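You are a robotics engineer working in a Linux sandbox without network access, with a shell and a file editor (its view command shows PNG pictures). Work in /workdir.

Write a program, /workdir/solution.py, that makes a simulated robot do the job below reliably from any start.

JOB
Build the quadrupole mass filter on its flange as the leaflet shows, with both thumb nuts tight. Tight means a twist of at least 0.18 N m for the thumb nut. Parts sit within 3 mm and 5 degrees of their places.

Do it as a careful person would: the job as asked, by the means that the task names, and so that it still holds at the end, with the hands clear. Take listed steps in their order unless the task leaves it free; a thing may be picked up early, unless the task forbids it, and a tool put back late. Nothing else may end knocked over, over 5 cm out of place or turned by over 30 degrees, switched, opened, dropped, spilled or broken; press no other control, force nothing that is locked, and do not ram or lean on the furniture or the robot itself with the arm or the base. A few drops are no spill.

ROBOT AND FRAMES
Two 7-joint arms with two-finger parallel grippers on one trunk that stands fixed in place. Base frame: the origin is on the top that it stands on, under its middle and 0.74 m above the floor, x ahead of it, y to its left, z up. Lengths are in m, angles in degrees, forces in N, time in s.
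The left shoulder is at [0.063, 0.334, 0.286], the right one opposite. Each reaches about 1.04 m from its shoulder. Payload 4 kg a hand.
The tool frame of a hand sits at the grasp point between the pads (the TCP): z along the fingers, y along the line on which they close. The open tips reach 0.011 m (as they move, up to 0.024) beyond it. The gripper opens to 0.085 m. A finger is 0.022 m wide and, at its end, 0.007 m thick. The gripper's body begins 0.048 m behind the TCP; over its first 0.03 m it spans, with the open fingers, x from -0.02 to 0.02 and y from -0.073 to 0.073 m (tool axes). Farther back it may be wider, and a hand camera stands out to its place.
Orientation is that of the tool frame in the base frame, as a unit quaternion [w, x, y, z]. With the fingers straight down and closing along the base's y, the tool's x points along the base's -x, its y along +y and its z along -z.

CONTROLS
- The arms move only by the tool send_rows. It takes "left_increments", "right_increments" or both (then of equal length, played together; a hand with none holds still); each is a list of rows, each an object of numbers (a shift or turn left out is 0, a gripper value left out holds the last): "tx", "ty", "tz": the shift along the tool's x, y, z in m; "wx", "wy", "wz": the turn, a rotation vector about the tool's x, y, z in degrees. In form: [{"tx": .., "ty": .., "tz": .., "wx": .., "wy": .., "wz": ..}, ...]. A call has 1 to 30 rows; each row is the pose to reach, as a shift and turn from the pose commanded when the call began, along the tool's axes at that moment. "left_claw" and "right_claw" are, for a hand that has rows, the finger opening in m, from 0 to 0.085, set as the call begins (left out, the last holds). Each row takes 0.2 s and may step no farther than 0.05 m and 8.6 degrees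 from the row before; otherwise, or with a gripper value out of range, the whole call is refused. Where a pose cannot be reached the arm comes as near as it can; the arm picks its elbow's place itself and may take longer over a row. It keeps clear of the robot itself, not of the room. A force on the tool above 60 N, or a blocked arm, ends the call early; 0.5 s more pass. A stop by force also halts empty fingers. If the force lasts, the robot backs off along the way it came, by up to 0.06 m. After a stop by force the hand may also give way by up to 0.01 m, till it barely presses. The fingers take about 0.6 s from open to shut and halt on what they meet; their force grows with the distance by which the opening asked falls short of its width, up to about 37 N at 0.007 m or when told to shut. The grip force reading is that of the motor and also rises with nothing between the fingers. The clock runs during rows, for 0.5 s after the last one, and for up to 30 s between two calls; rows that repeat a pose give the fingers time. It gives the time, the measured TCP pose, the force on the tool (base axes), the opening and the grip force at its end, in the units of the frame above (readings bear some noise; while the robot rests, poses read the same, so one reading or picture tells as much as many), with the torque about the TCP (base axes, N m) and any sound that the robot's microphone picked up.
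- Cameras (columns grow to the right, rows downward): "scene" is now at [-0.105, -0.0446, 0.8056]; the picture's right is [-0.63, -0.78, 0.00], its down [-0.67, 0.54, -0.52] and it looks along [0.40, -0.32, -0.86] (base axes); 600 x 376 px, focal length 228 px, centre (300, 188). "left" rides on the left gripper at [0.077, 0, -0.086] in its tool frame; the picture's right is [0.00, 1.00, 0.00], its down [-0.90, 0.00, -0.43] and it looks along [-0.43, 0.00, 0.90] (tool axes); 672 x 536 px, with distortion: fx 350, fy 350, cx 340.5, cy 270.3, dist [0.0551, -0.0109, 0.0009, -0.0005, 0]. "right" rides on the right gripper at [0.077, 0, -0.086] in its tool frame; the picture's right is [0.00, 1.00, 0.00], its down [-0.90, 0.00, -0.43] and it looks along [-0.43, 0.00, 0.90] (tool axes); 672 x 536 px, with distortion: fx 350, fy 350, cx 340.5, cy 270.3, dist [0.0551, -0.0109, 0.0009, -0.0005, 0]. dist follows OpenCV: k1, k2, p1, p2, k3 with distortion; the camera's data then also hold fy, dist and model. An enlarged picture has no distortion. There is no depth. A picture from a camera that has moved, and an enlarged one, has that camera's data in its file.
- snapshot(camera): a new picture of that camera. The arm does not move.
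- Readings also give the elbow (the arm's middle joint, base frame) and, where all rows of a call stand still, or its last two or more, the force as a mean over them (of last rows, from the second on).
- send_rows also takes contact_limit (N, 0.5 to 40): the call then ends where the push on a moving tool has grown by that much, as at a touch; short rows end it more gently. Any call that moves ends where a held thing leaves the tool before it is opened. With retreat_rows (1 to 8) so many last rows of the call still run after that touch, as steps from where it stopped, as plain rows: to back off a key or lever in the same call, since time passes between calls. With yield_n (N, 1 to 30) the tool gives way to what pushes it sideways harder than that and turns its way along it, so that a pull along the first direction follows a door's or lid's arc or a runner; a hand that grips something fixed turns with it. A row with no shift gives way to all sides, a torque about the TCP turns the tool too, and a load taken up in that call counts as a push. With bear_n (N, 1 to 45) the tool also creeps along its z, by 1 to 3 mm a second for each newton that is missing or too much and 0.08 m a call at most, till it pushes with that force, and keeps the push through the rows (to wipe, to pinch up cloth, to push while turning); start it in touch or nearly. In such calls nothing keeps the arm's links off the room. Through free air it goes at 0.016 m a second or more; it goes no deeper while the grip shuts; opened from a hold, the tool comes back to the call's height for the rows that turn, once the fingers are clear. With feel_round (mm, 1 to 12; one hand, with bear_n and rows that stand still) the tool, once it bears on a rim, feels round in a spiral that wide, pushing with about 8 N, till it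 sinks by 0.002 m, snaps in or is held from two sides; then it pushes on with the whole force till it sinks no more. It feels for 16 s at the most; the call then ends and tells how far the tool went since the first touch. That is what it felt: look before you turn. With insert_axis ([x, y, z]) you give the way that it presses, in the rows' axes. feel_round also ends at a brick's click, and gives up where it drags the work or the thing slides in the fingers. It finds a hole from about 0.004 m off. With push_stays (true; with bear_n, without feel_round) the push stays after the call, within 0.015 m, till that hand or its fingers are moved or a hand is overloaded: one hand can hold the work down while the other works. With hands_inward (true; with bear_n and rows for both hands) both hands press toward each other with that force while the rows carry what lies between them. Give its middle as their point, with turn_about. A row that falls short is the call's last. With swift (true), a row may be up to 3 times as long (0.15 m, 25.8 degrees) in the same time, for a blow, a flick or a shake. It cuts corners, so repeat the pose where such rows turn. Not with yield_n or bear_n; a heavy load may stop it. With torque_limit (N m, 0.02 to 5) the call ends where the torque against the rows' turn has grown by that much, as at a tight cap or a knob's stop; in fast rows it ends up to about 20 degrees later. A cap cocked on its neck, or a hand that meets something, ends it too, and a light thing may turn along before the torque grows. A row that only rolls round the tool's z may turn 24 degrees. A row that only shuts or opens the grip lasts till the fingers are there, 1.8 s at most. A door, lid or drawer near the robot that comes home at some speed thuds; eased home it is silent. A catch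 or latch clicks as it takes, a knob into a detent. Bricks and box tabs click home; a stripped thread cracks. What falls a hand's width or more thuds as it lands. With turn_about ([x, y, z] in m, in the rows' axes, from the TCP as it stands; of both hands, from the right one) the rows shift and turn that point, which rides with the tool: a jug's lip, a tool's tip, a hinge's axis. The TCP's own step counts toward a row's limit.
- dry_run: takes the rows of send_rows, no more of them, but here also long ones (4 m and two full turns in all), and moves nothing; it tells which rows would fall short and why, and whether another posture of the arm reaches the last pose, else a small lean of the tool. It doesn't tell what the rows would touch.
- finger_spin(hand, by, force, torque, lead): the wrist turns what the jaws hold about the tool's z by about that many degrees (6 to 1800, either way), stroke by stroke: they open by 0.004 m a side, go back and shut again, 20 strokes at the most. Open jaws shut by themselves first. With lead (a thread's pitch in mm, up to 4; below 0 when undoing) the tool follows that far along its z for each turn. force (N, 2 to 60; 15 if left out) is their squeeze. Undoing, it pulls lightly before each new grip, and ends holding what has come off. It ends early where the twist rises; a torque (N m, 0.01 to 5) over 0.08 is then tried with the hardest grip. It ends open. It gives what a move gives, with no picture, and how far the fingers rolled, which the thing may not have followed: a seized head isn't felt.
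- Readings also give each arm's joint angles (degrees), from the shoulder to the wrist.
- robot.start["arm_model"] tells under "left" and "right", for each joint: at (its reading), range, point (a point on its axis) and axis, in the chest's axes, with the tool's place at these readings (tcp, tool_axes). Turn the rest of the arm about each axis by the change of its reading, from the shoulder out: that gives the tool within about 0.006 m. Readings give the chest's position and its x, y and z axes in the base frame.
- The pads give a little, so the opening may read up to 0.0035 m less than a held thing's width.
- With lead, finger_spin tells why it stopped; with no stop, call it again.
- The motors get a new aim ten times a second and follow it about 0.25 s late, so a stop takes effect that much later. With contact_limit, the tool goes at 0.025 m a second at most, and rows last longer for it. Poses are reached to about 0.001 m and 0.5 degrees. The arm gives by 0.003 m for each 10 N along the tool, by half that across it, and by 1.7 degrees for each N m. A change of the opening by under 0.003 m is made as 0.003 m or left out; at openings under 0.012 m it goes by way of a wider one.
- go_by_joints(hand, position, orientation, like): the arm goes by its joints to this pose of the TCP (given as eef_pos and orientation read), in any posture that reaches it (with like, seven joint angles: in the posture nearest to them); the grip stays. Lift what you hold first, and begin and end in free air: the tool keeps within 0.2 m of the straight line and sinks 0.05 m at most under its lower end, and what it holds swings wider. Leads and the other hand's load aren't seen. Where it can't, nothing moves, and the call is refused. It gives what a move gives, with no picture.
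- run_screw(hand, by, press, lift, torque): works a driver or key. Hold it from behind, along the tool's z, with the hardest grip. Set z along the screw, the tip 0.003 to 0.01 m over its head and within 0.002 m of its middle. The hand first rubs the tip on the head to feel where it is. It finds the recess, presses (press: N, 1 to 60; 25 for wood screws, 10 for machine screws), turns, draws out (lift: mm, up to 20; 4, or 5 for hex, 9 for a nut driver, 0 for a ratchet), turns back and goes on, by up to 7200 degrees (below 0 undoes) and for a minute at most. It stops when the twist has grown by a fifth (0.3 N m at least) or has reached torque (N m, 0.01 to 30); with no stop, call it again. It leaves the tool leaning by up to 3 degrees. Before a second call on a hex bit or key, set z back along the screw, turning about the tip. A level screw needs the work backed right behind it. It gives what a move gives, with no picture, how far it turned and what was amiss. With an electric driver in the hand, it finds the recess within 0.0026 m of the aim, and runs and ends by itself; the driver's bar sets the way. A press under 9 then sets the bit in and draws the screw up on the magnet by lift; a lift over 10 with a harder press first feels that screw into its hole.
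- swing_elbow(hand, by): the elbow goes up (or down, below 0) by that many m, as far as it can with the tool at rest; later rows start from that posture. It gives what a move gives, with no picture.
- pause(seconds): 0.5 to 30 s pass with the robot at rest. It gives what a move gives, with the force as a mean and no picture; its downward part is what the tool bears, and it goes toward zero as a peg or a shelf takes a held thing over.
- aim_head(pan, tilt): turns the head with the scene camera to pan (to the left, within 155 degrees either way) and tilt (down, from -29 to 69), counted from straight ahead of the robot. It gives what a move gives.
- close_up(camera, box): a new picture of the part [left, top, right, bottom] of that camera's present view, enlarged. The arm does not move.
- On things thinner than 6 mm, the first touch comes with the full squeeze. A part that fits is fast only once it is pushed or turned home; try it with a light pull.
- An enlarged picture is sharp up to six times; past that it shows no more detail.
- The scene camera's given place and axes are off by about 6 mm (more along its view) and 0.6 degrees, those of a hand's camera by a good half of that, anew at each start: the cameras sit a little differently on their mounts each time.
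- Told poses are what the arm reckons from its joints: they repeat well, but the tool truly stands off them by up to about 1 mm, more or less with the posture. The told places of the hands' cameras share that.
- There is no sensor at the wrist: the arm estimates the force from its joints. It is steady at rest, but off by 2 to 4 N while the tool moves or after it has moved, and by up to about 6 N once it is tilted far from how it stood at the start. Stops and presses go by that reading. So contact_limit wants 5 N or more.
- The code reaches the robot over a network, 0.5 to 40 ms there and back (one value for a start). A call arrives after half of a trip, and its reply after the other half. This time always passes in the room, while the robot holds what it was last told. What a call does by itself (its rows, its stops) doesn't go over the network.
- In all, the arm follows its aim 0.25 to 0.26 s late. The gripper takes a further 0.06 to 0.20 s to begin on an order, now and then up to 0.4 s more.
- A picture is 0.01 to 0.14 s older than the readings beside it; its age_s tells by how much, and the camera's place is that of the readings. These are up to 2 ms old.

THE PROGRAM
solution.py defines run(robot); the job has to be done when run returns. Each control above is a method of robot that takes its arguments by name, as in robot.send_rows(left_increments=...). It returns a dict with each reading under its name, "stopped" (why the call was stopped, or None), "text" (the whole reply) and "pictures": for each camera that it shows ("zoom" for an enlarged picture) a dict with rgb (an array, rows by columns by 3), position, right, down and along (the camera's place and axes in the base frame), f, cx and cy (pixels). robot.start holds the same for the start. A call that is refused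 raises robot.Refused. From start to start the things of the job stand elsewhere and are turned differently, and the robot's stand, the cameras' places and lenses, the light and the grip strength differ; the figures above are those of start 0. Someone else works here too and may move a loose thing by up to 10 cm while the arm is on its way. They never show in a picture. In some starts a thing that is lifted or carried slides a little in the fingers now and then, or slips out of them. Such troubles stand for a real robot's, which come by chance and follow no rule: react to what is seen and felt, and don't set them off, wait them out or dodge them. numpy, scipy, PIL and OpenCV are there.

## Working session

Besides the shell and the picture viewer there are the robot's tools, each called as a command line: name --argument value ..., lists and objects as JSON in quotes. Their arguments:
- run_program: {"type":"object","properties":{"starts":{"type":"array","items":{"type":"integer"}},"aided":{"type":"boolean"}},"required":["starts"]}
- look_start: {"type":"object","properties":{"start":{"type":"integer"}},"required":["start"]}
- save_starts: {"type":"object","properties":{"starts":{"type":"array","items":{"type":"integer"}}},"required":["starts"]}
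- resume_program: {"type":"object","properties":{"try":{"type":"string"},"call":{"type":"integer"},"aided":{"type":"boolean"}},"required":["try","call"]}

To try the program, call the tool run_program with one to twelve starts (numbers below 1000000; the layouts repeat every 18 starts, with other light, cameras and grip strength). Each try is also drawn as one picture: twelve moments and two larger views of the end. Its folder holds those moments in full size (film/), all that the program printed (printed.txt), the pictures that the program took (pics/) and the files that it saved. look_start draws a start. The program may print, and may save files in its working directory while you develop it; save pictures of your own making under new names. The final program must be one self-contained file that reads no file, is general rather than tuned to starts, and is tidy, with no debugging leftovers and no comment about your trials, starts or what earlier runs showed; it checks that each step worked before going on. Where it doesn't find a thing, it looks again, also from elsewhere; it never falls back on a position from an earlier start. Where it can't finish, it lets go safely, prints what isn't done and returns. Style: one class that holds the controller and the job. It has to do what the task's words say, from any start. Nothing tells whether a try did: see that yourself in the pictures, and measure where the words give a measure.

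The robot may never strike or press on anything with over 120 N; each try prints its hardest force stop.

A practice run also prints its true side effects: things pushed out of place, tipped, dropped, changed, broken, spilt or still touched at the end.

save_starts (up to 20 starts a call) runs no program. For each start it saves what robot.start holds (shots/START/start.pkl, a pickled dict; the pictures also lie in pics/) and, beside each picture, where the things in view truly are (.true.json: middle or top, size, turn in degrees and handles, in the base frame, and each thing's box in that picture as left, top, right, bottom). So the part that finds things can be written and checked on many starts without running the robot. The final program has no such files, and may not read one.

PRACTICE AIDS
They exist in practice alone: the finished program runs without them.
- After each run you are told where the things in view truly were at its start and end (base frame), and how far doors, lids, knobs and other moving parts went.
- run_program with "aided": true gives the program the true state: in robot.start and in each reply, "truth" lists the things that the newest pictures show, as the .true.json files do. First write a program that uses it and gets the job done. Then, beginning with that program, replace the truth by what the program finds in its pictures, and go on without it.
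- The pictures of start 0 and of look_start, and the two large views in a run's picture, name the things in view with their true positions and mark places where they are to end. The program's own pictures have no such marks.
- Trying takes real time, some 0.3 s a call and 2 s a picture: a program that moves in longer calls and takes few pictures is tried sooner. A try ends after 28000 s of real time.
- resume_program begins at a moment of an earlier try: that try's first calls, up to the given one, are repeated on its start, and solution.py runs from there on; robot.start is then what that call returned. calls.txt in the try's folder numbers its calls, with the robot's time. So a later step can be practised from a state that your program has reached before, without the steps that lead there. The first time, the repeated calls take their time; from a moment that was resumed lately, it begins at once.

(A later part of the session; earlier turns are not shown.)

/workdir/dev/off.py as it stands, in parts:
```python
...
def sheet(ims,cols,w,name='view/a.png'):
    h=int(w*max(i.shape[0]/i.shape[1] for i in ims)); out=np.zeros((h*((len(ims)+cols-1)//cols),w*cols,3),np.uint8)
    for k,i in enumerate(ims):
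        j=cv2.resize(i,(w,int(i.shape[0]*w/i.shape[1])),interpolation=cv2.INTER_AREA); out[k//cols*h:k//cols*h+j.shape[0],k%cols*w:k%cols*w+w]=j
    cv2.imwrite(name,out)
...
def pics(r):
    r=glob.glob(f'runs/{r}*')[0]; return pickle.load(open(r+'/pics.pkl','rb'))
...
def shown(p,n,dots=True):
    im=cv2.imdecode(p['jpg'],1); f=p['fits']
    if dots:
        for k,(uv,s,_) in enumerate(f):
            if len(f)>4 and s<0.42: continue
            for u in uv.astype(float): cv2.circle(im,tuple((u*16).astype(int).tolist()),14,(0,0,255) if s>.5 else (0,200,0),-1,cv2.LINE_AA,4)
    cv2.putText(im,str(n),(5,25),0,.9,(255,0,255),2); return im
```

```bash
cd /workdir; cat dev/tail.py dev/chaos.py dev/story.py; cat dev/off.py; cat dev/see.py
```

```text
# ---- DEV HOOKS ----
import time as _t, pickle as _p, traceback as _tb
np.set_printoptions(precision=1, suppress=True, linewidth=200)
_TQ = []; _LOG = open("dev.txt", "w"); _N = [0]; _PICS = []
_NAME = {'entrance lens':'entrance lens','white pole collar':'white collar','pink pole collar':'pink collar','exit lens':'exit lens','pole rod':'rod','long sleeve':'sleeve','short spacer':'spacer','thumb nut':'nut'}
def _d(T): return 'None' if T is None else '%s y%.1f t%.1f' % (T[:3, 3] * 1e3, azimuth(T[:3, 0]), angle(T[:3, 2], UP))
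def _say(s, *a): print('%6.1f #%d' % (s.now['time'], _N[0]), *a, file=_LOG, flush=True)
def _err(s, kind, T):
    c = carry(T, UP * PARTS[kind].height / 2 + UP * .002 * (kind == 'exit lens')); tr = [t for t in getattr(s, 'truth', []) if _NAME.get(t['name']) == kind]
    if not tr: return ''
    t = min(tr, key=lambda t: norm(c - t['centre'])); return 'ERR %s tt%s' % ((c - t['centre']) * 1e3, t.get('tilt'))
def _hook(name, after):
    f = getattr(Builder, name)
    def g(s, *a, **k):
        t = _t.process_time()
        try: r = f(s, *a, **k)
        except Exception as e:
            if not getattr(e, 'told', 0): _say(s, 'RAISE in', name, repr(e)); e.told = 1
            raise
        m = after(s, r, *a, **k)
        if m: _say(s, name, m, '(%.1fs)' % (_t.process_time() - t))
        return r
    setattr(Builder, name, g)
def _look(s, r, hand, *a, **k):
    r.number = len(_PICS); _PICS.append(dict(jpg=cv2.imencode('.jpg', np.ascontiguousarray(r.rgb[..., ::-1]), [1, 93])[1], pose=r.pose, f=r.f, centre=r.centre, margin=cv2.imencode('.png', (r.margin > 0).astype('u1'))[1], tool=s.tool(hand), hand=hand, fits=[], time=s.now['time'], call=_N[0], truth=getattr(s, 'truth', None),
        state=dict(leaflet=s.leaflet, flange=s.flange, boards=dict(s.boards), seated=len(s.seated), astray=dict(s.astray), held=s.held and SimpleNamespace(**vars(s.held)), loose=[SimpleNamespace(**vars(o)) for o in s.loose], mounts=dict(s.mounts), lenses={h: dict(pose=l.pose, f=l.f, centre=l.centre) for h, l in s.lenses.items()})))
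    s.last = []
def _fit(s, r, picture, edges, *a, **k):
    if hasattr(picture, 'number'): _PICS[picture.number]['fits'].append((s.project(picture, s.visible_edges(edges, r.pose, picture.pose[:3, 3])[0]).astype('f2'), r.support, r.pose)); s.last.append(r.support)
def _sup(s): return 'pic%d sup %s' % (len(_PICS) - 1, ' '.join('%.2f' % v for v in getattr(s, 'last', [])[-6:]))
_hook('look', _look); _hook('fit', _fit)
_hook('play', lambda s, r, h, poses, *a, **k: None if r else 'MISS %s %s off %s F %s J %s' % (h, (s.now['stopped'] or '')[:50], (s.tool(h)[:3, 3] - poses[-1][:3, 3]) * 1e3, s.now[h + '_ft_force'], s.now[h + '_joint angles']))
_hook('in_reach', lambda s, r, h, stops: None if r else 'NO %s %s' % (h, _d(stops[-1])))
_hook('solve_mount', lambda s, r, *a: None) if 0 else None
_hook('calibrate', lambda s, r, h: '%s %s mount %s %s flange %s' % (h, r, s.mounts[h][:3, 3] * 1e3, np.degrees(rotation_vector(s.mounts[h][:3, :3])), _d(s.flange)))
_hook('find_leaflet', lambda s, r: str([(l[:3] * 1e3, azimuth(l[3:6])) for l in s.leaflet]))
_hook('prepare', lambda s, r: str({k: [(v * 1e3).astype(int).tolist() for v in l] for k, l in s.leads.items()}))
_hook('survey', lambda s, r, place, *a: 'pic%d at %s boards %s: ' % (len(_PICS) - 1, place * 1e3, [k[0] for k in s.boards]) + '; '.join('%s %s t%.0f s%.2f' % (o.kind[:4], (middle_of(o.kind, o.pose) * 1e3).astype(int), angle(o.pose[:3, 2], UP), o.support) for o in r if o.kind == STEPS[len(s.seated)].kind) + ' TRUE ' + ' '.join('%s t%s' % ((np.array(t['centre']) * 1e3).astype(int), t['tilt']) for t in getattr(s, 'truth', []) if _NAME.get(t['name']) == STEPS[len(s.seated)].kind))
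_hook('approach', lambda s, g, *a: '%s %s %s lean %.0f hold %s open %.0f %s %s' % (g.hand, g.part.kind, _d(g.part.pose), angle(g.hold[:3, 2], -UP) * np.sign(-g.hold[0, 2] + 1e-9), carry(g.hold, UP * fingertip(PARTS[g.part.kind].width)) * 1e3, g.opening * 1e3, _sup(s), _err(s, g.part.kind, g.part.pose)))
_hook('take', lambda s, r, g: 'w %.1f' % (s.now[g.hand + '_gripper_width'] * 1e3))
_hook('measure_flange', lambda s, r, h: '%s %s %s' % (r, _d(s.flange), _sup(s)))
_hook('check_grip', lambda s, r, h: '%s in flange %s %s' % (_sup(s), _d(inv(s.flange) @ s.tool(h) @ s.held.pose), _err(s, s.held.kind, s.tool(h) @ s.held.pose)))
_hook('enter', lambda s, r, st: 'spin %.0f release %.1f' % (azimuth(r[0][:3, 0]), r[1] * 1e3))
_lg = Builder.let_go
def _let(s): _say(s, 'let_go at %.1f F %s' % (s.held_height() * 1e3, s.now[s.held.hand + '_ft_force'])); _lg(s)
Builder.let_go = _let
_hook('inspect', lambda s, r, st: '%s %s %s %s' % (st.kind, _d(None if r is None else inv(s.flange) @ r), _sup(s), '' if r is None else _err(s, st.kind, r)))
for _n in ('install', 'free', 'run_down', 'tighten'): _hook(_n, lambda s, r, st, *a: 'DONE ' + st.kind)
for _n in ('set_down', 'recover', 'carry_to_flange', 'locate', 'travel', 'park'): _hook(_n, lambda s, r, *a, **k: None)
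def _wr(s, r, st):
    m = '%s %s' % (r, ' '.join(_TQ)); _TQ.clear(); return m
_hook('wring', _wr)
class _Spy:
    def __init__(s, r): s.r = r; s.start = r.start; s.Refused = r.Refused
    def __getattr__(s, n):
        def g(**k):
            r = getattr(s.r, n)(**k); _N[0] += 1
            if 'truth' in r and n == 'close_up': s.b.truth = r['truth']
            if n == 'finger_spin': _say(s.b, 'spin', r['stopped'], r[k['hand'] + '_eef_pos'], r[k['hand'] + '_wrist_torque'])
            if r.get('sound') or 'thud' in r.get('text', '') or 'crack' in r.get('text', ''): _say(s.b, 'SOUND', [l for l in r['text'].split('\n') if 'thud' in l or 'sound' in l or 'crack' in l])
            if len(s.b.seated) == 14 and n in ('send_rows', 'pause'): _TQ.extend('%.2f/%.1f' % (r[h + '_wrist_torque'][2], r[h + '_gripper_width'] * 1e3) for h in SHOULDER if r[h + '_gripper_width'] < .027)
            return r
        return g
def run(robot):
    spy = _Spy(robot); b = spy.b = Builder(spy)
    try: b.build()
    except Exception: _tb.print_exc(file=_LOG); print(_tb.format_exc()[-600:])
    finally: _p.dump(_PICS, open('pics.pkl', 'wb')); _say(b, 'END cpu %.0f' % _t.process_time()); _LOG.close()


# ---- CHAOS: deliberate drops ----
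import os as _os
_P = {'entrance lens': .4, 'white collar': .7, 'sleeve': .6, 'pink collar': .5, 'rod': .4, 'spacer': .7, 'exit lens': .7, 'nut': .8}
_R = np.random.default_rng(); _C = {'n': None, 'step': -1}
_take, _play, _insp, _ease = Builder.take, Builder.play, Builder.inspect, Builder.ease_past
def _take2(s, g):
    _take(s, g); _C['n'] = None
    if _C['step'] != len(s.seated):
        _C['step'] = len(s.seated)
        if _R.random() < _P[g.part.kind]: _C['n'] = int(_R.integers(8, 26))
def _play2(s, hand, poses, opening=None, **k):
    if not s.held or _C['n'] is None or hand != s.held.hand: return _play(s, hand, poses, opening, **k)
    if _C['n'] >= len(poses): _C['n'] -= len(poses); return _play(s, hand, poses, opening, **k)
    n, _C['n'] = _C['n'], None
    if n: _play(s, hand, poses[:n], opening, **k)
    _say(s, 'CHAOS drop', s.held.kind, _d(s.tool(hand) @ s.held.pose))
    _play(s, hand, poses[n:n + 1], PARTS[s.held.kind].width + .006)
    return _play(s, hand, [s.aim[hand]] * 2, 0)
def _ease2(s, *a): _C['n'] = None; return _ease(s, *a)
def _insp2(s, st):
    r = _insp(s, st)
    if r is not None and st.kind == 'nut' and r[2, 3] < THREAD_START + .002: return s.flange @ frame(st.seat)
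    return r
Builder.take, Builder.play, Builder.inspect, Builder.ease_past = _take2, _play2, _insp2, _ease2
Builder.tighten = lambda s, st: None
"""story.py RUNPREFIX: what followed each drop"""
import sys,glob,re
w=int(sys.argv[2]) if len(sys.argv)>2 else 0
for d in sorted(glob.glob('/workdir/runs/%s*'%sys.argv[1])):
    print('==',d.split('/')[-1]); on=False; buf=[]
    for l in list(open(d+'/dev.txt'))+['0 #0 EOF']:
        if not on and ('CHAOS' in l or 'RAISE' in l or 'Traceback' in l): on=True; buf=[]
        if on: buf.append(l.rstrip())
        if on and ('install DONE' in l or 'EOF' in l):
            on=False; ok='DONE' in l; R=[re.search(r"in (\w+)",x).group(1) for x in buf if 'RAISE' in x]
            ap=[re.sub(r'.*approach \w+ ','',x).split(' hold')[0] for x in buf if ' approach ' in x and 'RAISE' not in x]
            print('OK  ' if ok else 'FAIL',buf[0].split()[0],re.sub(r'\s+',' ',re.sub(r".*(CHAOS drop|RuntimeError)",'',buf[0]))[:52],'| surveys',sum(' survey ' in x for x in buf),','.join(R[1:]),'|',re.sub(r'\s+',' ',ap[0]) if ap else '')
            if w and not ok: print('\n'.join(x[:w] for x in buf if 'in_reach' not in x and 'measure_fl' not in x))
import pickle,time,sys,os
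os.chdir('/workdir')
import glob
src=''.join(open(f).read() for f in sorted(glob.glob('dev/p[0-9]_*.py')))
exec(compile(src,'src','exec'))
B=object.__new__(Builder); B.leaflet=NOTHING; B.dice=np.random.default_rng(0)
np.set_printoptions(precision=2,suppress=True,linewidth=200)
def load(r): return pickle.load(open(f'runs/{r}/log.pkl','rb'))
def draw(pic,items,scale=1):
    im=np.ascontiguousarray(cv2.resize(pic.rgb,None,fx=scale,fy=scale,interpolation=cv2.INTER_CUBIC)[...,::-1])
    for e,T in items:
        P,_=B.visible_edges(e,T,pic.pose[:3,3])
        for u in (B.project(pic,P)+0.5)*scale-0.5: cv2.circle(im,tuple((u*16).astype(int).tolist()),16,(0,0,255),-1,cv2.LINE_AA,4)
    return im
def sheet(ims,cols,w,name='view/a.png'):
    h=int(w*max(i.shape[0]/i.shape[1] for i in ims)); out=np.zeros((h*((len(ims)+cols-1)//cols),w*cols,3),np.uint8)
    for k,i in enumerate(ims):
        j=cv2.resize(i,(w,int(i.shape[0]*w/i.shape[1])),interpolation=cv2.INTER_AREA); out[k//cols*h:k//cols*h+j.shape[0],k%cols*w:k%cols*w+w]=j
    cv2.imwrite(name,out)
def desc(T): return '%s yaw %.1f tilt %.1f'%(T[:3,3]*1e3,azimuth(T[:3,0]),angle(T[:3,2],UP))
FL=np.vstack([EDGES['flange'],EDGES['studs']])
def calib(log,hand,x,verbose=True):
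    sight=[]; ims=[]
    for e in log:
        if e[0]!='F' or e[1]!=hand: continue
        pic=B.prepared(e[3]); c=B.search([pic],EDGES['flange'],np.eye(4),.016,np.array([x,-.19]),.1,.001,range(-22,23,3),1)
        f=B.fit(pic,FL,c[0],(1.5,1.5,4),(.7,.7,1.5)); f=B.fit(pic,FL,f.pose,(1.5,1.5,4),(.7,.7,1.5)); sight.append((pic.pose,inv(pic.pose)@f.pose)); ims.append(draw(pic,[(FL,f.pose)]))
        if verbose: print('%.2f'%f.support,end=' ')
    m,F,err=B.solve_mount(sight,frame((x,-.19,0)))
    if verbose: print(hand,m[:3,3]*1e3,Rotation.from_matrix(m[:3,:3]).as_rotvec(degrees=True),desc(F),'err %.1f'%err)
    return m,F,ims
def profile(items,fn,vals,reach=0.00015):
    """support of an edge group fn(v) for each value v over (pic,pose) items"""
    out=[]
    for v in vals:
        e=fn(*v) if isinstance(v,tuple) else fn(v); sc=[]
        for pic,T in items:
            s=B.edge_offsets(pic,np.vstack([e,e]),T,reach)
            if s is not None: sc.append(np.mean(s.merit*np.exp(-.5*(s.offset/max(0.0001,.5*s.pixel))**2)))
        out.append(np.mean(sc) if sc else 0)
    return np.array(out)
def peaks(name,items,fn,*ranges,n=3):
    vals=list(product(*ranges)); sc=profile(items,fn,vals).reshape([len(r) for r in ranges])
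    from scipy.ndimage import maximum_filter
    idx=np.argwhere(sc==maximum_filter(sc,3)); idx=sorted(map(tuple,idx),key=lambda i:-sc[i])[:n]
    print(name,[([round(float(r[j]),2) for r,j in zip(ranges,i)],round(float(sc[i]),2)) for i in idx])
A=np.arange
NAME={'entrance lens':'entrance lens','white pole collar':'white collar','pink pole collar':'pink collar','exit lens':'exit lens','pole rod':'rod','long sleeve':'sleeve','short spacer':'spacer','thumb nut':'nut'}
HT={'entrance lens':3,'white collar':16,'pink collar':12,'exit lens':3,'rod':100,'sleeve':64,'spacer':15,'nut':15}
def truths(s):
    import json; d={}
    for f in glob.glob(f'shots/{s%18}/pics/*.true.json'):
        for t in json.load(open(f))['things']:
            if t['name'] in NAME: d[NAME[t['name']],tuple(t['centre'])]=t
    return d
def pics(r):
    r=glob.glob(f'runs/{r}*')[0]; return pickle.load(open(r+'/pics.pkl','rb'))
def reload(p):
    rgb=cv2.imdecode(p['jpg'],1)[...,::-1].copy(); a=p['pose']
    pic=B.prepared(dict(rgb=rgb,right=a[:3,0],down=a[:3,1],along=a[:3,2],position=a[:3,3],f=p['f'],cx=p['centre'][0]+.5,cy=p['centre'][1]+.5))
    pic.margin=cv2.distanceTransform(cv2.imdecode(p['margin'],0),cv2.DIST_L2,3)
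    st=p['state']; B.flange,B.boards,B.seated,B.astray,B.held,B.loose,B.mounts=st['flange'],dict(st['boards']),STEPS[:st['seated']],dict(st['astray']),st['held'],st['loose'],st['mounts']
    B.leaflet=st.get('leaflet',NOTHING); B.lenses={h:SimpleNamespace(**l) for h,l in st['lenses'].items()}
    return pic
def shown(p,n,dots=True):
    im=cv2.imdecode(p['jpg'],1); f=p['fits']
    if dots:
        for k,(uv,s,_) in enumerate(f):
            if len(f)>4 and s<0.42: continue
            for u in uv.astype(float): cv2.circle(im,tuple((u*16).astype(int).tolist()),14,(0,0,255) if s>.5 else (0,200,0),-1,cv2.LINE_AA,4)
    cv2.putText(im,str(n),(5,25),0,.9,(255,0,255),2); return im
# usage: see.py run cols width n n n...   (negative cols: no dots)
exec(open('/workdir/dev/off.py').read())
P=pics(sys.argv[1]); c=int(sys.argv[2]); sheet([shown(P[int(n)],n,c>0) for n in sys.argv[4:]],abs(c),int(sys.argv[3]))
```

```bash
cd /workdir; python3 dev/story.py 022; ls runs/022_start0
```

```text
== 022_start0
OK   170.1  sleeve [ 588.7 -176.2 146.8] y-150.0 t0.2 | surveys 1  | sleeve [ 589.2 -175.5 8. ] y-0.0 t0.1 lean 0
OK   329.7  rod [ 644.9 -130. 180.9] y-164.8 t0.1 | surveys 1  | rod [ 600.3 -121.3 7.4] y0.0 t0.1 lean 0
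OK   493.0  spacer [ 580.4 -219.1 181.4] y-177.7 t0.5 | surveys 1  | spacer [ 528.3 -212.5 0. ] y-0.0 t1.2 lean 0
FAIL 582.6  exit lens [210.7 -99. 109.9] y177.6 t0.3 | surveys 15 approach,approach,approach,approach,approach,approach,approach,approach,approach,approach,approach,approach,approach,approach,approach,install | 
== 022_start10
OK   90.2  entrance lens [ 193.2 -147.9 116.2] y178.5 t0.2 | surveys 1  | entrance lens [ 227.2 -158.8 14.7] y-2.3 t19.1 lean 0
OK   154.0  white collar [ 226.2 -187.7 89.2] y177.3 t0.4 | surveys 1  | white collar [ 263.2 -162. 4. ] y0.1 t5.0 lean 0
FAIL 226.1  sleeve [ 424.6 -189.3 180.4] y-145.0 t0.2 | surveys 15 approach,approach,approach,approach,approach,approach,approach,approach,approach,approach,approach,approach,approach,approach,approach,install | 
== 022_start14
OK   178.0  sleeve [ 345.3 -189.4 180.4] y-149.7 t0.4 | surveys 0  | 
OK   199.6 ('the sleeve is not where it was seen') | surveys 3 approach | sleeve [ 710. -185.7 8.2] y-0.0 t0.1 lean 0
OK   287.4  pink collar [ 162. -123.9 121.5] y94.0 t18.6 | surveys 1  | pink collar [ 193.6 -100.6 9.3] y11.8 t25.9 lean 0
OK   472.6  spacer [ 503.8 -177.9 181.2] y-127.4 t0.2 | surveys 1  | spacer [ 499.4 -180.6 0. ] y-0.0 t1.0 lean 0
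OK   532.0  spacer [ 413.7 -188.2 180.4] y-164.9 t0.2 | surveys 0  | 
OK   566.7  exit lens [ 378.5 -190.5 163.2] y-179.8 t0.1 | surveys 0  | 
OK   595.6  nut [ 424.3 -198.3 180.5] y-179.7 t0.4 | surveys 1  | nut [ 394.7 -193.1 137.1] y0.0 t0.3 lean 0
OK   648.5 ('the nut is not where it was seen') | surveys 7 approach,approach,approach,approach,approach | nut [ 621.5 -223.3 7.5] y-0.0 t0.1 lean 0
== 022_start3
FAIL 91.3  entrance lens [339.9 -69.7 181. ] y-179.9 t0.2 | surveys 15 approach,approach,approach,approach,take,take,take,take,approach,approach,approach,approach,take,take,take,install | entrance lens [ 355.4 -103.4 3.6] y35.5 t1.8 lean 0
== 022_start6
OK   118.0  white collar [ 364.3 -164.3 106.9] y-177.8 t0.1 | surveys 1  | white collar [ 398.4 -134. 8.3] y11.5 t23.7 lean 0
OK   182.8  sleeve [ 709.6 -242.6 112.4] y164.7 t0.3 | surveys 1  | sleeve [ 817.6 -166.4 7.8] y-0.0 t0.4 lean 24
OK   231.1 ('there is no way to take the sleeve') | surveys 2 approach | sleeve [ 636.5 -232.4 8.3] y167.6 t80.2 lean -48
OK   355.8  rod [ 676.9 -196.2 180.4] y-164.9 t0.1 | surveys 1  | rod [ 713.4 -171.3 7.6] y-0.0 t0.2 lean 0
OK   397.2 ('there is no way to take the rod') | surveys 1  | rod [ 750.4 -145.9 7.6] y-0.0 t0.5 lean 12
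OK   445.1 ('there is no way to take the rod') | surveys 3 play | rod [ 787.1 -120.8 7.5] y-0.0 t0.9 lean 24
FAIL 512.4 ('there is no way to take the rod') | surveys 32 approach,approach,approach,approach,approach,approach,approach,approach,approach,approach,approach,approach,approach,approach,approach,install | 
== 022_start8
OK   91.7  entrance lens [ 379.6 -189.6 162.2] y180.0 t0.1 | surveys 0  | 
FAIL 201.9 ('the sleeve slipped out of the fingers') | surveys 16 approach,approach,approach,approach,approach,approach,approach,approach,approach,approach,approach,approach,approach,approach,approach,install | 
calls.txt
dev.txt
film
film.png
pics
pics.pkl
printed.txt
solution.py
```

```bash
cd /workdir; grep -n "" runs/022_start3/dev.txt | sed -n 8,60p | cut -c1-260
```

```text
8:  71.4 #53 in_reach NO left [  55.9 -230.7   36. ] y-1.7 t178.3 (0.0s)
9:  71.4 #54 in_reach NO left [  55.9 -230.7   36. ] y178.3 t178.3 (0.0s)
10:  71.4 #55 in_reach NO left [  55.9 -230.7   36. ] y178.3 t178.3 (0.0s)
11:  71.4 #56 in_reach NO left [  55.9 -230.7   36. ] y178.3 t178.3 (0.0s)
12:  82.0 #59 approach left entrance lens [  55.9 -231.2   16.3] y-1.6 t0.5 lean 36 hold [33.  0.  3.] open 52 pic12 sup 0.95 ERR [-0.2 -0.2 -0.2] tt0 (1.4s)
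13:  86.8 #62 take w 40.0 (0.0s)
14:  91.3 #66 measure_flange True [ 379.9 -190.2    0.3] y0.0 t0.0 pic13 sup 0.81 (0.2s)
15:  91.3 #67 CHAOS drop entrance lens [339.9 -69.7 181. ] y-179.9 t0.2
16:  91.3 #68 SOUND ['heard: thud']
17:  94.0 #69 RAISE in play RuntimeError('the entrance lens slipped out of the fingers')
18:  99.4 #73 measure_flange True [ 379.9 -190.     0.3] y-0.0 t0.0 pic14 sup 0.76 (0.2s)
19: 105.6 #77 measure_flange True [ 379.8 -190.5    0.4] y0.0 t0.0 pic16 sup 0.85 (0.2s)
20: 109.6 #81 measure_flange True [ 379.9 -190.1    0.2] y0.0 t0.0 pic18 sup 0.87 (0.2s)
21: 109.6 #82 inspect entrance lens None pic19 sup 0.07 0.09 0.10 0.07 0.10 0.11  (8.3s)
22: 115.0 #85 survey pic20 at [ 353.3 -110.6   30. ] boards ['l']: entr [ 356 -102   12] t10 s0.71 TRUE [ 357 -103    2] t0 (2.2s)
23: 128.8 #92 RAISE in approach RuntimeError('there is no way to take the entrance lens')
24: 138.0 #97 measure_flange True [ 379.8 -190.1    0.5] y0.0 t0.0 pic23 sup 0.75 (0.2s)
25: 144.3 #101 measure_flange True [ 379.7 -190.3    0.3] y0.0 t0.0 pic25 sup 0.82 (0.2s)
26: 148.5 #105 measure_flange True [ 379.7 -190.     0.2] y0.0 t0.0 pic27 sup 0.86 (0.2s)
27: 148.5 #106 inspect entrance lens None pic28 sup 0.09 0.08 0.11 0.13 0.11 0.11  (8.8s)
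28: 154.1 #109 survey pic29 at [ 353.3 -110.6   30. ] boards ['l']: entr [ 356 -101   11] t7 s0.61 TRUE [ 357 -103    2] t0 (2.3s)
29: 170.9 #117 RAISE in approach RuntimeError('there is no way to take the entrance lens')
30: 180.5 #122 measure_flange True [ 379.9 -190.1    0.4] y0.0 t0.0 pic32 sup 0.74 (0.2s)
31: 186.5 #126 measure_flange True [ 379.8 -190.4    0.4] y0.0 t0.0 pic34 sup 0.84 (0.2s)
32: 190.8 #130 measure_flange True [ 380.  -190.2    0.2] y0.0 t0.0 pic36 sup 0.86 (0.2s)
33: 190.8 #131 inspect entrance lens None pic37 sup 0.07 0.08 0.09 0.10 0.09 0.09  (8.9s)
34: 198.2 #134 survey pic38 at [ 353.3 -110.6   30. ] boards ['l']: entr [ 356 -101    9] t6 s0.67 TRUE [ 357 -103    2] t0 (2.1s)
35: 211.2 #141 RAISE in approach RuntimeError('there is no way to take the entrance lens')
36: 219.9 #146 measure_flange True [ 380.  -189.8    0.4] y0.0 t0.0 pic41 sup 0.74 (0.1s)
37: 226.2 #150 measure_flange True [ 379.7 -190.2    0.3] y0.0 t0.0 pic43 sup 0.84 (0.2s)
38: 230.6 #154 measure_flange True [ 379.9 -190.3    0.3] y0.0 t0.0 pic45 sup 0.86 (0.2s)
39: 230.6 #155 inspect entrance lens None pic46 sup 0.08 0.07 0.12 0.12 0.10 0.10  (9.4s)
40: 238.1 #158 survey pic47 at [ 353.3 -110.6   30. ] boards ['l']: entr [ 357 -101    8] t4 s0.75 TRUE [ 357 -103    2] t0 (2.5s)
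41: 238.1 #159 in_reach NO left [367.  -96.3  28.7] y-144.8 t176.1 (0.0s)
42: 238.1 #160 in_reach NO left [367.  -96.3  28.7] y-144.8 t176.1 (0.0s)
43: 238.1 #161 in_reach NO left [367.  -96.3  28.7] y-144.8 t176.1 (0.0s)
44: 243.3 #164 RAISE in approach RuntimeError('there is no way to take the entrance lens')
45: 252.7 #169 measure_flange True [ 380.  -189.9    0.3] y0.0 t0.0 pic49 sup 0.77 (0.2s)
46: 259.1 #173 measure_flange True [ 379.8 -190.3    0.1] y0.0 t0.0 pic51 sup 0.84 (0.2s)
47: 263.8 #177 measure_flange True [ 379.8 -190.4    0.3] y0.0 t0.0 pic53 sup 0.86 (0.2s)
48: 263.8 #178 inspect entrance lens None pic54 sup 0.08 0.07 0.11 0.09 0.10 0.08  (9.8s)
49: 268.4 #181 survey pic55 at [ 353.3 -110.6   30. ] boards ['l']: entr [ 356 -102    9] t7 s0.75 TRUE [ 357 -103    2] t0 (2.4s)
50: 275.7 #185 in_reach NO left [366.2 -96.3  26.1] y35.9 t177.5 (0.0s)
51: 275.7 #186 in_reach NO left [366.2 -96.3  26.1] y35.9 t177.5 (0.0s)
52: 278.5 #189 approach left entrance lens [ 355.4 -103.4    3.6] y35.5 t1.8 lean 0 hold [12.   0.   0.7] open 52 pic57 sup 0.62 ERR [-1.6 -0.4  3.1] tt0 (3.3s)
53: 281.6 #191 RAISE in take RuntimeError('the fingers met something on their way to the entrance lens')
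54: 286.1 #195 measure_flange True [ 379.8 -189.9    0.3] y0.0 t0.0 pic58 sup 0.78 (0.2s)
55: 292.4 #199 measure_flange True [ 379.6 -190.3    0.2] y0.0 t0.0 pic60 sup 0.84 (0.2s)
56: 296.6 #203 measure_flange True [ 379.9 -190.3    0.4] y0.0 t0.0 pic62 sup 0.87 (0.2s)
57: 296.6 #204 inspect entrance lens None pic63 sup 0.11 0.13 0.10 0.12 0.09 0.10  (9.1s)
58: 302.6 #207 survey pic64 at [ 353.3 -110.6   30. ] boards ['l']: entr [ 356 -102   12] t10 s0.68 TRUE [ 357 -103    2] t0 (2.3s)
59: 308.1 #211 in_reach NO left [381.7 -83.9  26.4] y35.0 t175.9 (0.0s)
60: 308.1 #212 in_reach NO left [381.7 -83.9  26.4] y35.0 t175.9 (0.0s)
```

```bash
cd /workdir; for s in 0 6 8 10; do echo == $s; grep -n "survey\|CHAOS\|RAISE" runs/022_start$s/dev.txt | tail -n 34 | head -n 6 | cut -c1-330; done; grep -c in_reach runs/022*/dev.txt
```

```text
== 0
156: 564.8 #428 survey pic105 at [ 100. -167.   30.] boards ['l', 'p']: exit [  43 -124   19] t2 s0.88 TRUE [  43 -124   20] t0 (0.8s)
159: 582.6 #440 CHAOS drop exit lens [210.7 -99.  109.9] y177.6 t0.3
161: 585.6 #442 RAISE in play RuntimeError('the exit lens slipped out of the fingers')
162: 591.1 #446 survey pic107 at [251.9 -93.   30. ] boards ['l', 'p']: exit [228 -93   5] t10 s0.74 TRUE [229 -94   8] t14 (1.7s)
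163: 598.3 #449 RAISE in approach RuntimeError('there is no way to take the exit lens')
164: 603.4 #453 survey pic109 at [251.9 -93.   30. ] boards ['l', 'p']: exit [227 -93   4] t10 s0.74 TRUE [229 -94   8] t14 (1.7s)
== 6
154: 639.9 #415 survey pic95 at [ 778.4 -192.2   30. ] boards ['l', 'p']: rod [ 729 -211   13] t91 s0.45 TRUE [ 731 -212   14] t90 [ 473 -182   81] t0 [ 489 -197   81] t0 [ 489 -182   81] t1 (3.3s)
155: 639.9 #415 RAISE in approach RuntimeError('there is no way to take the rod')
156: 656.8 #420 survey pic96 at [ 778.4 -192.2   30. ] boards ['l', 'p']:  TRUE [ 731 -212   14] t90 [ 473 -182   81] t0 [ 489 -197   81] t0 [ 489 -182   81] t1 (3.6s)
157: 661.5 #423 survey pic97 at [ 763.8 -204.9   30. ] boards ['l', 'p']: rod [ 732 -210   13] t92 s0.42 TRUE [ 731 -212   14] t90 [ 473 -182   81] t0 [ 489 -197   81] t0 [ 489 -182   81] t1 (3.3s)
158: 661.5 #423 RAISE in approach RuntimeError('there is no way to take the rod')
165: 679.6 #436 survey pic98 at [ 778.6 -191.9   30. ] boards ['l', 'p']:  TRUE [ 731 -212   14] t90 [ 473 -182   81] t0 [ 489 -197   81] t0 [ 489 -182   81] t1 (3.2s)
== 8
46: 189.7 #140 survey pic31 at [ 649.8 -189.2   30. ] boards ['l', 'p']: slee [ 716 -191   40] t2 s0.62 TRUE [ 346 -190   75] t0 [ 716 -190   40] t0 (2.1s)
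50: 201.9 #149 RAISE in play RuntimeError('the sleeve slipped out of the fingers')
51: 208.4 #153 survey pic33 at [ 715.7 -191.5   30. ] boards ['l', 'p']: slee [ 789 -171    7] t87 s0.70 TRUE [ 346 -190   75] t0 [ 791 -170    7] t90 (4.0s)
52: 208.4 #153 RAISE in approach RuntimeError('there is no way to take the sleeve')
53: 220.3 #157 survey pic34 at [ 715.7 -191.5   30. ] boards ['l', 'p']: slee [ 789 -171    7] t87 s0.80 TRUE [ 346 -190   75] t0 [ 791 -170    7] t90 (3.7s)
54: 220.3 #157 RAISE in approach RuntimeError('there is no way to take the sleeve')
== 10
51: 206.9 #152 survey pic30 at [ 639.2 -201.5   30. ] boards ['l', 'p']: slee [ 578 -186   39] t0 s0.71; slee [ 711 -197   39] t2 s0.64 TRUE [ 579 -186   40] t0 [ 710 -196   40] t0 (2.4s)
54: 226.1 #163 CHAOS drop sleeve [ 424.6 -189.3  180.4] y-145.0 t0.2
56: 228.8 #165 RAISE in play RuntimeError('the sleeve slipped out of the fingers')
61: 245.2 #181 survey pic38 at [ 385.3 -189.4   30. ] boards ['l', 'p']: slee [ 530 -187    7] t88 s0.63; slee [ 367 -201   50] t89 s0.49 TRUE [ 530 -188   11] t99 [ 710 -196   40] t0 (6.7s)
62: 245.2 #181 RAISE in approach RuntimeError('there is no way to take the sleeve')
67: 275.2 #197 survey pic45 at [ 385.3 -189.4   30. ] boards ['l', 'p']: slee [ 530 -188    7] t88 s0.64; slee [ 392 -201   50] t92 s0.53 TRUE [ 530 -188   11] t99 [ 710 -196   40] t0 (7.4s)
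runs/022_start0/dev.txt:24
runs/022_start10/dev.txt:12
runs/022_start14/dev.txt:20
runs/022_start3/dev.txt:19
runs/022_start6/dev.txt:14
runs/022_start8/dev.txt:24
```

```bash
cd /workdir; cat > /tmp/a.py <<'E'
exec(open('/workdir/dev/off.py').read())
ims=[]
for r,n in (('022_start0',107),('022_start3',20),('022_start6',95),('022_start8',33),('022_start10',38),('022_start3',57)):
    ims.append(shown(pics(r)[n],r[4:]+' %d'%n,False))
sheet(ims,3,600)
E
python3 /tmp/a.py
```

```text
(no output)
```

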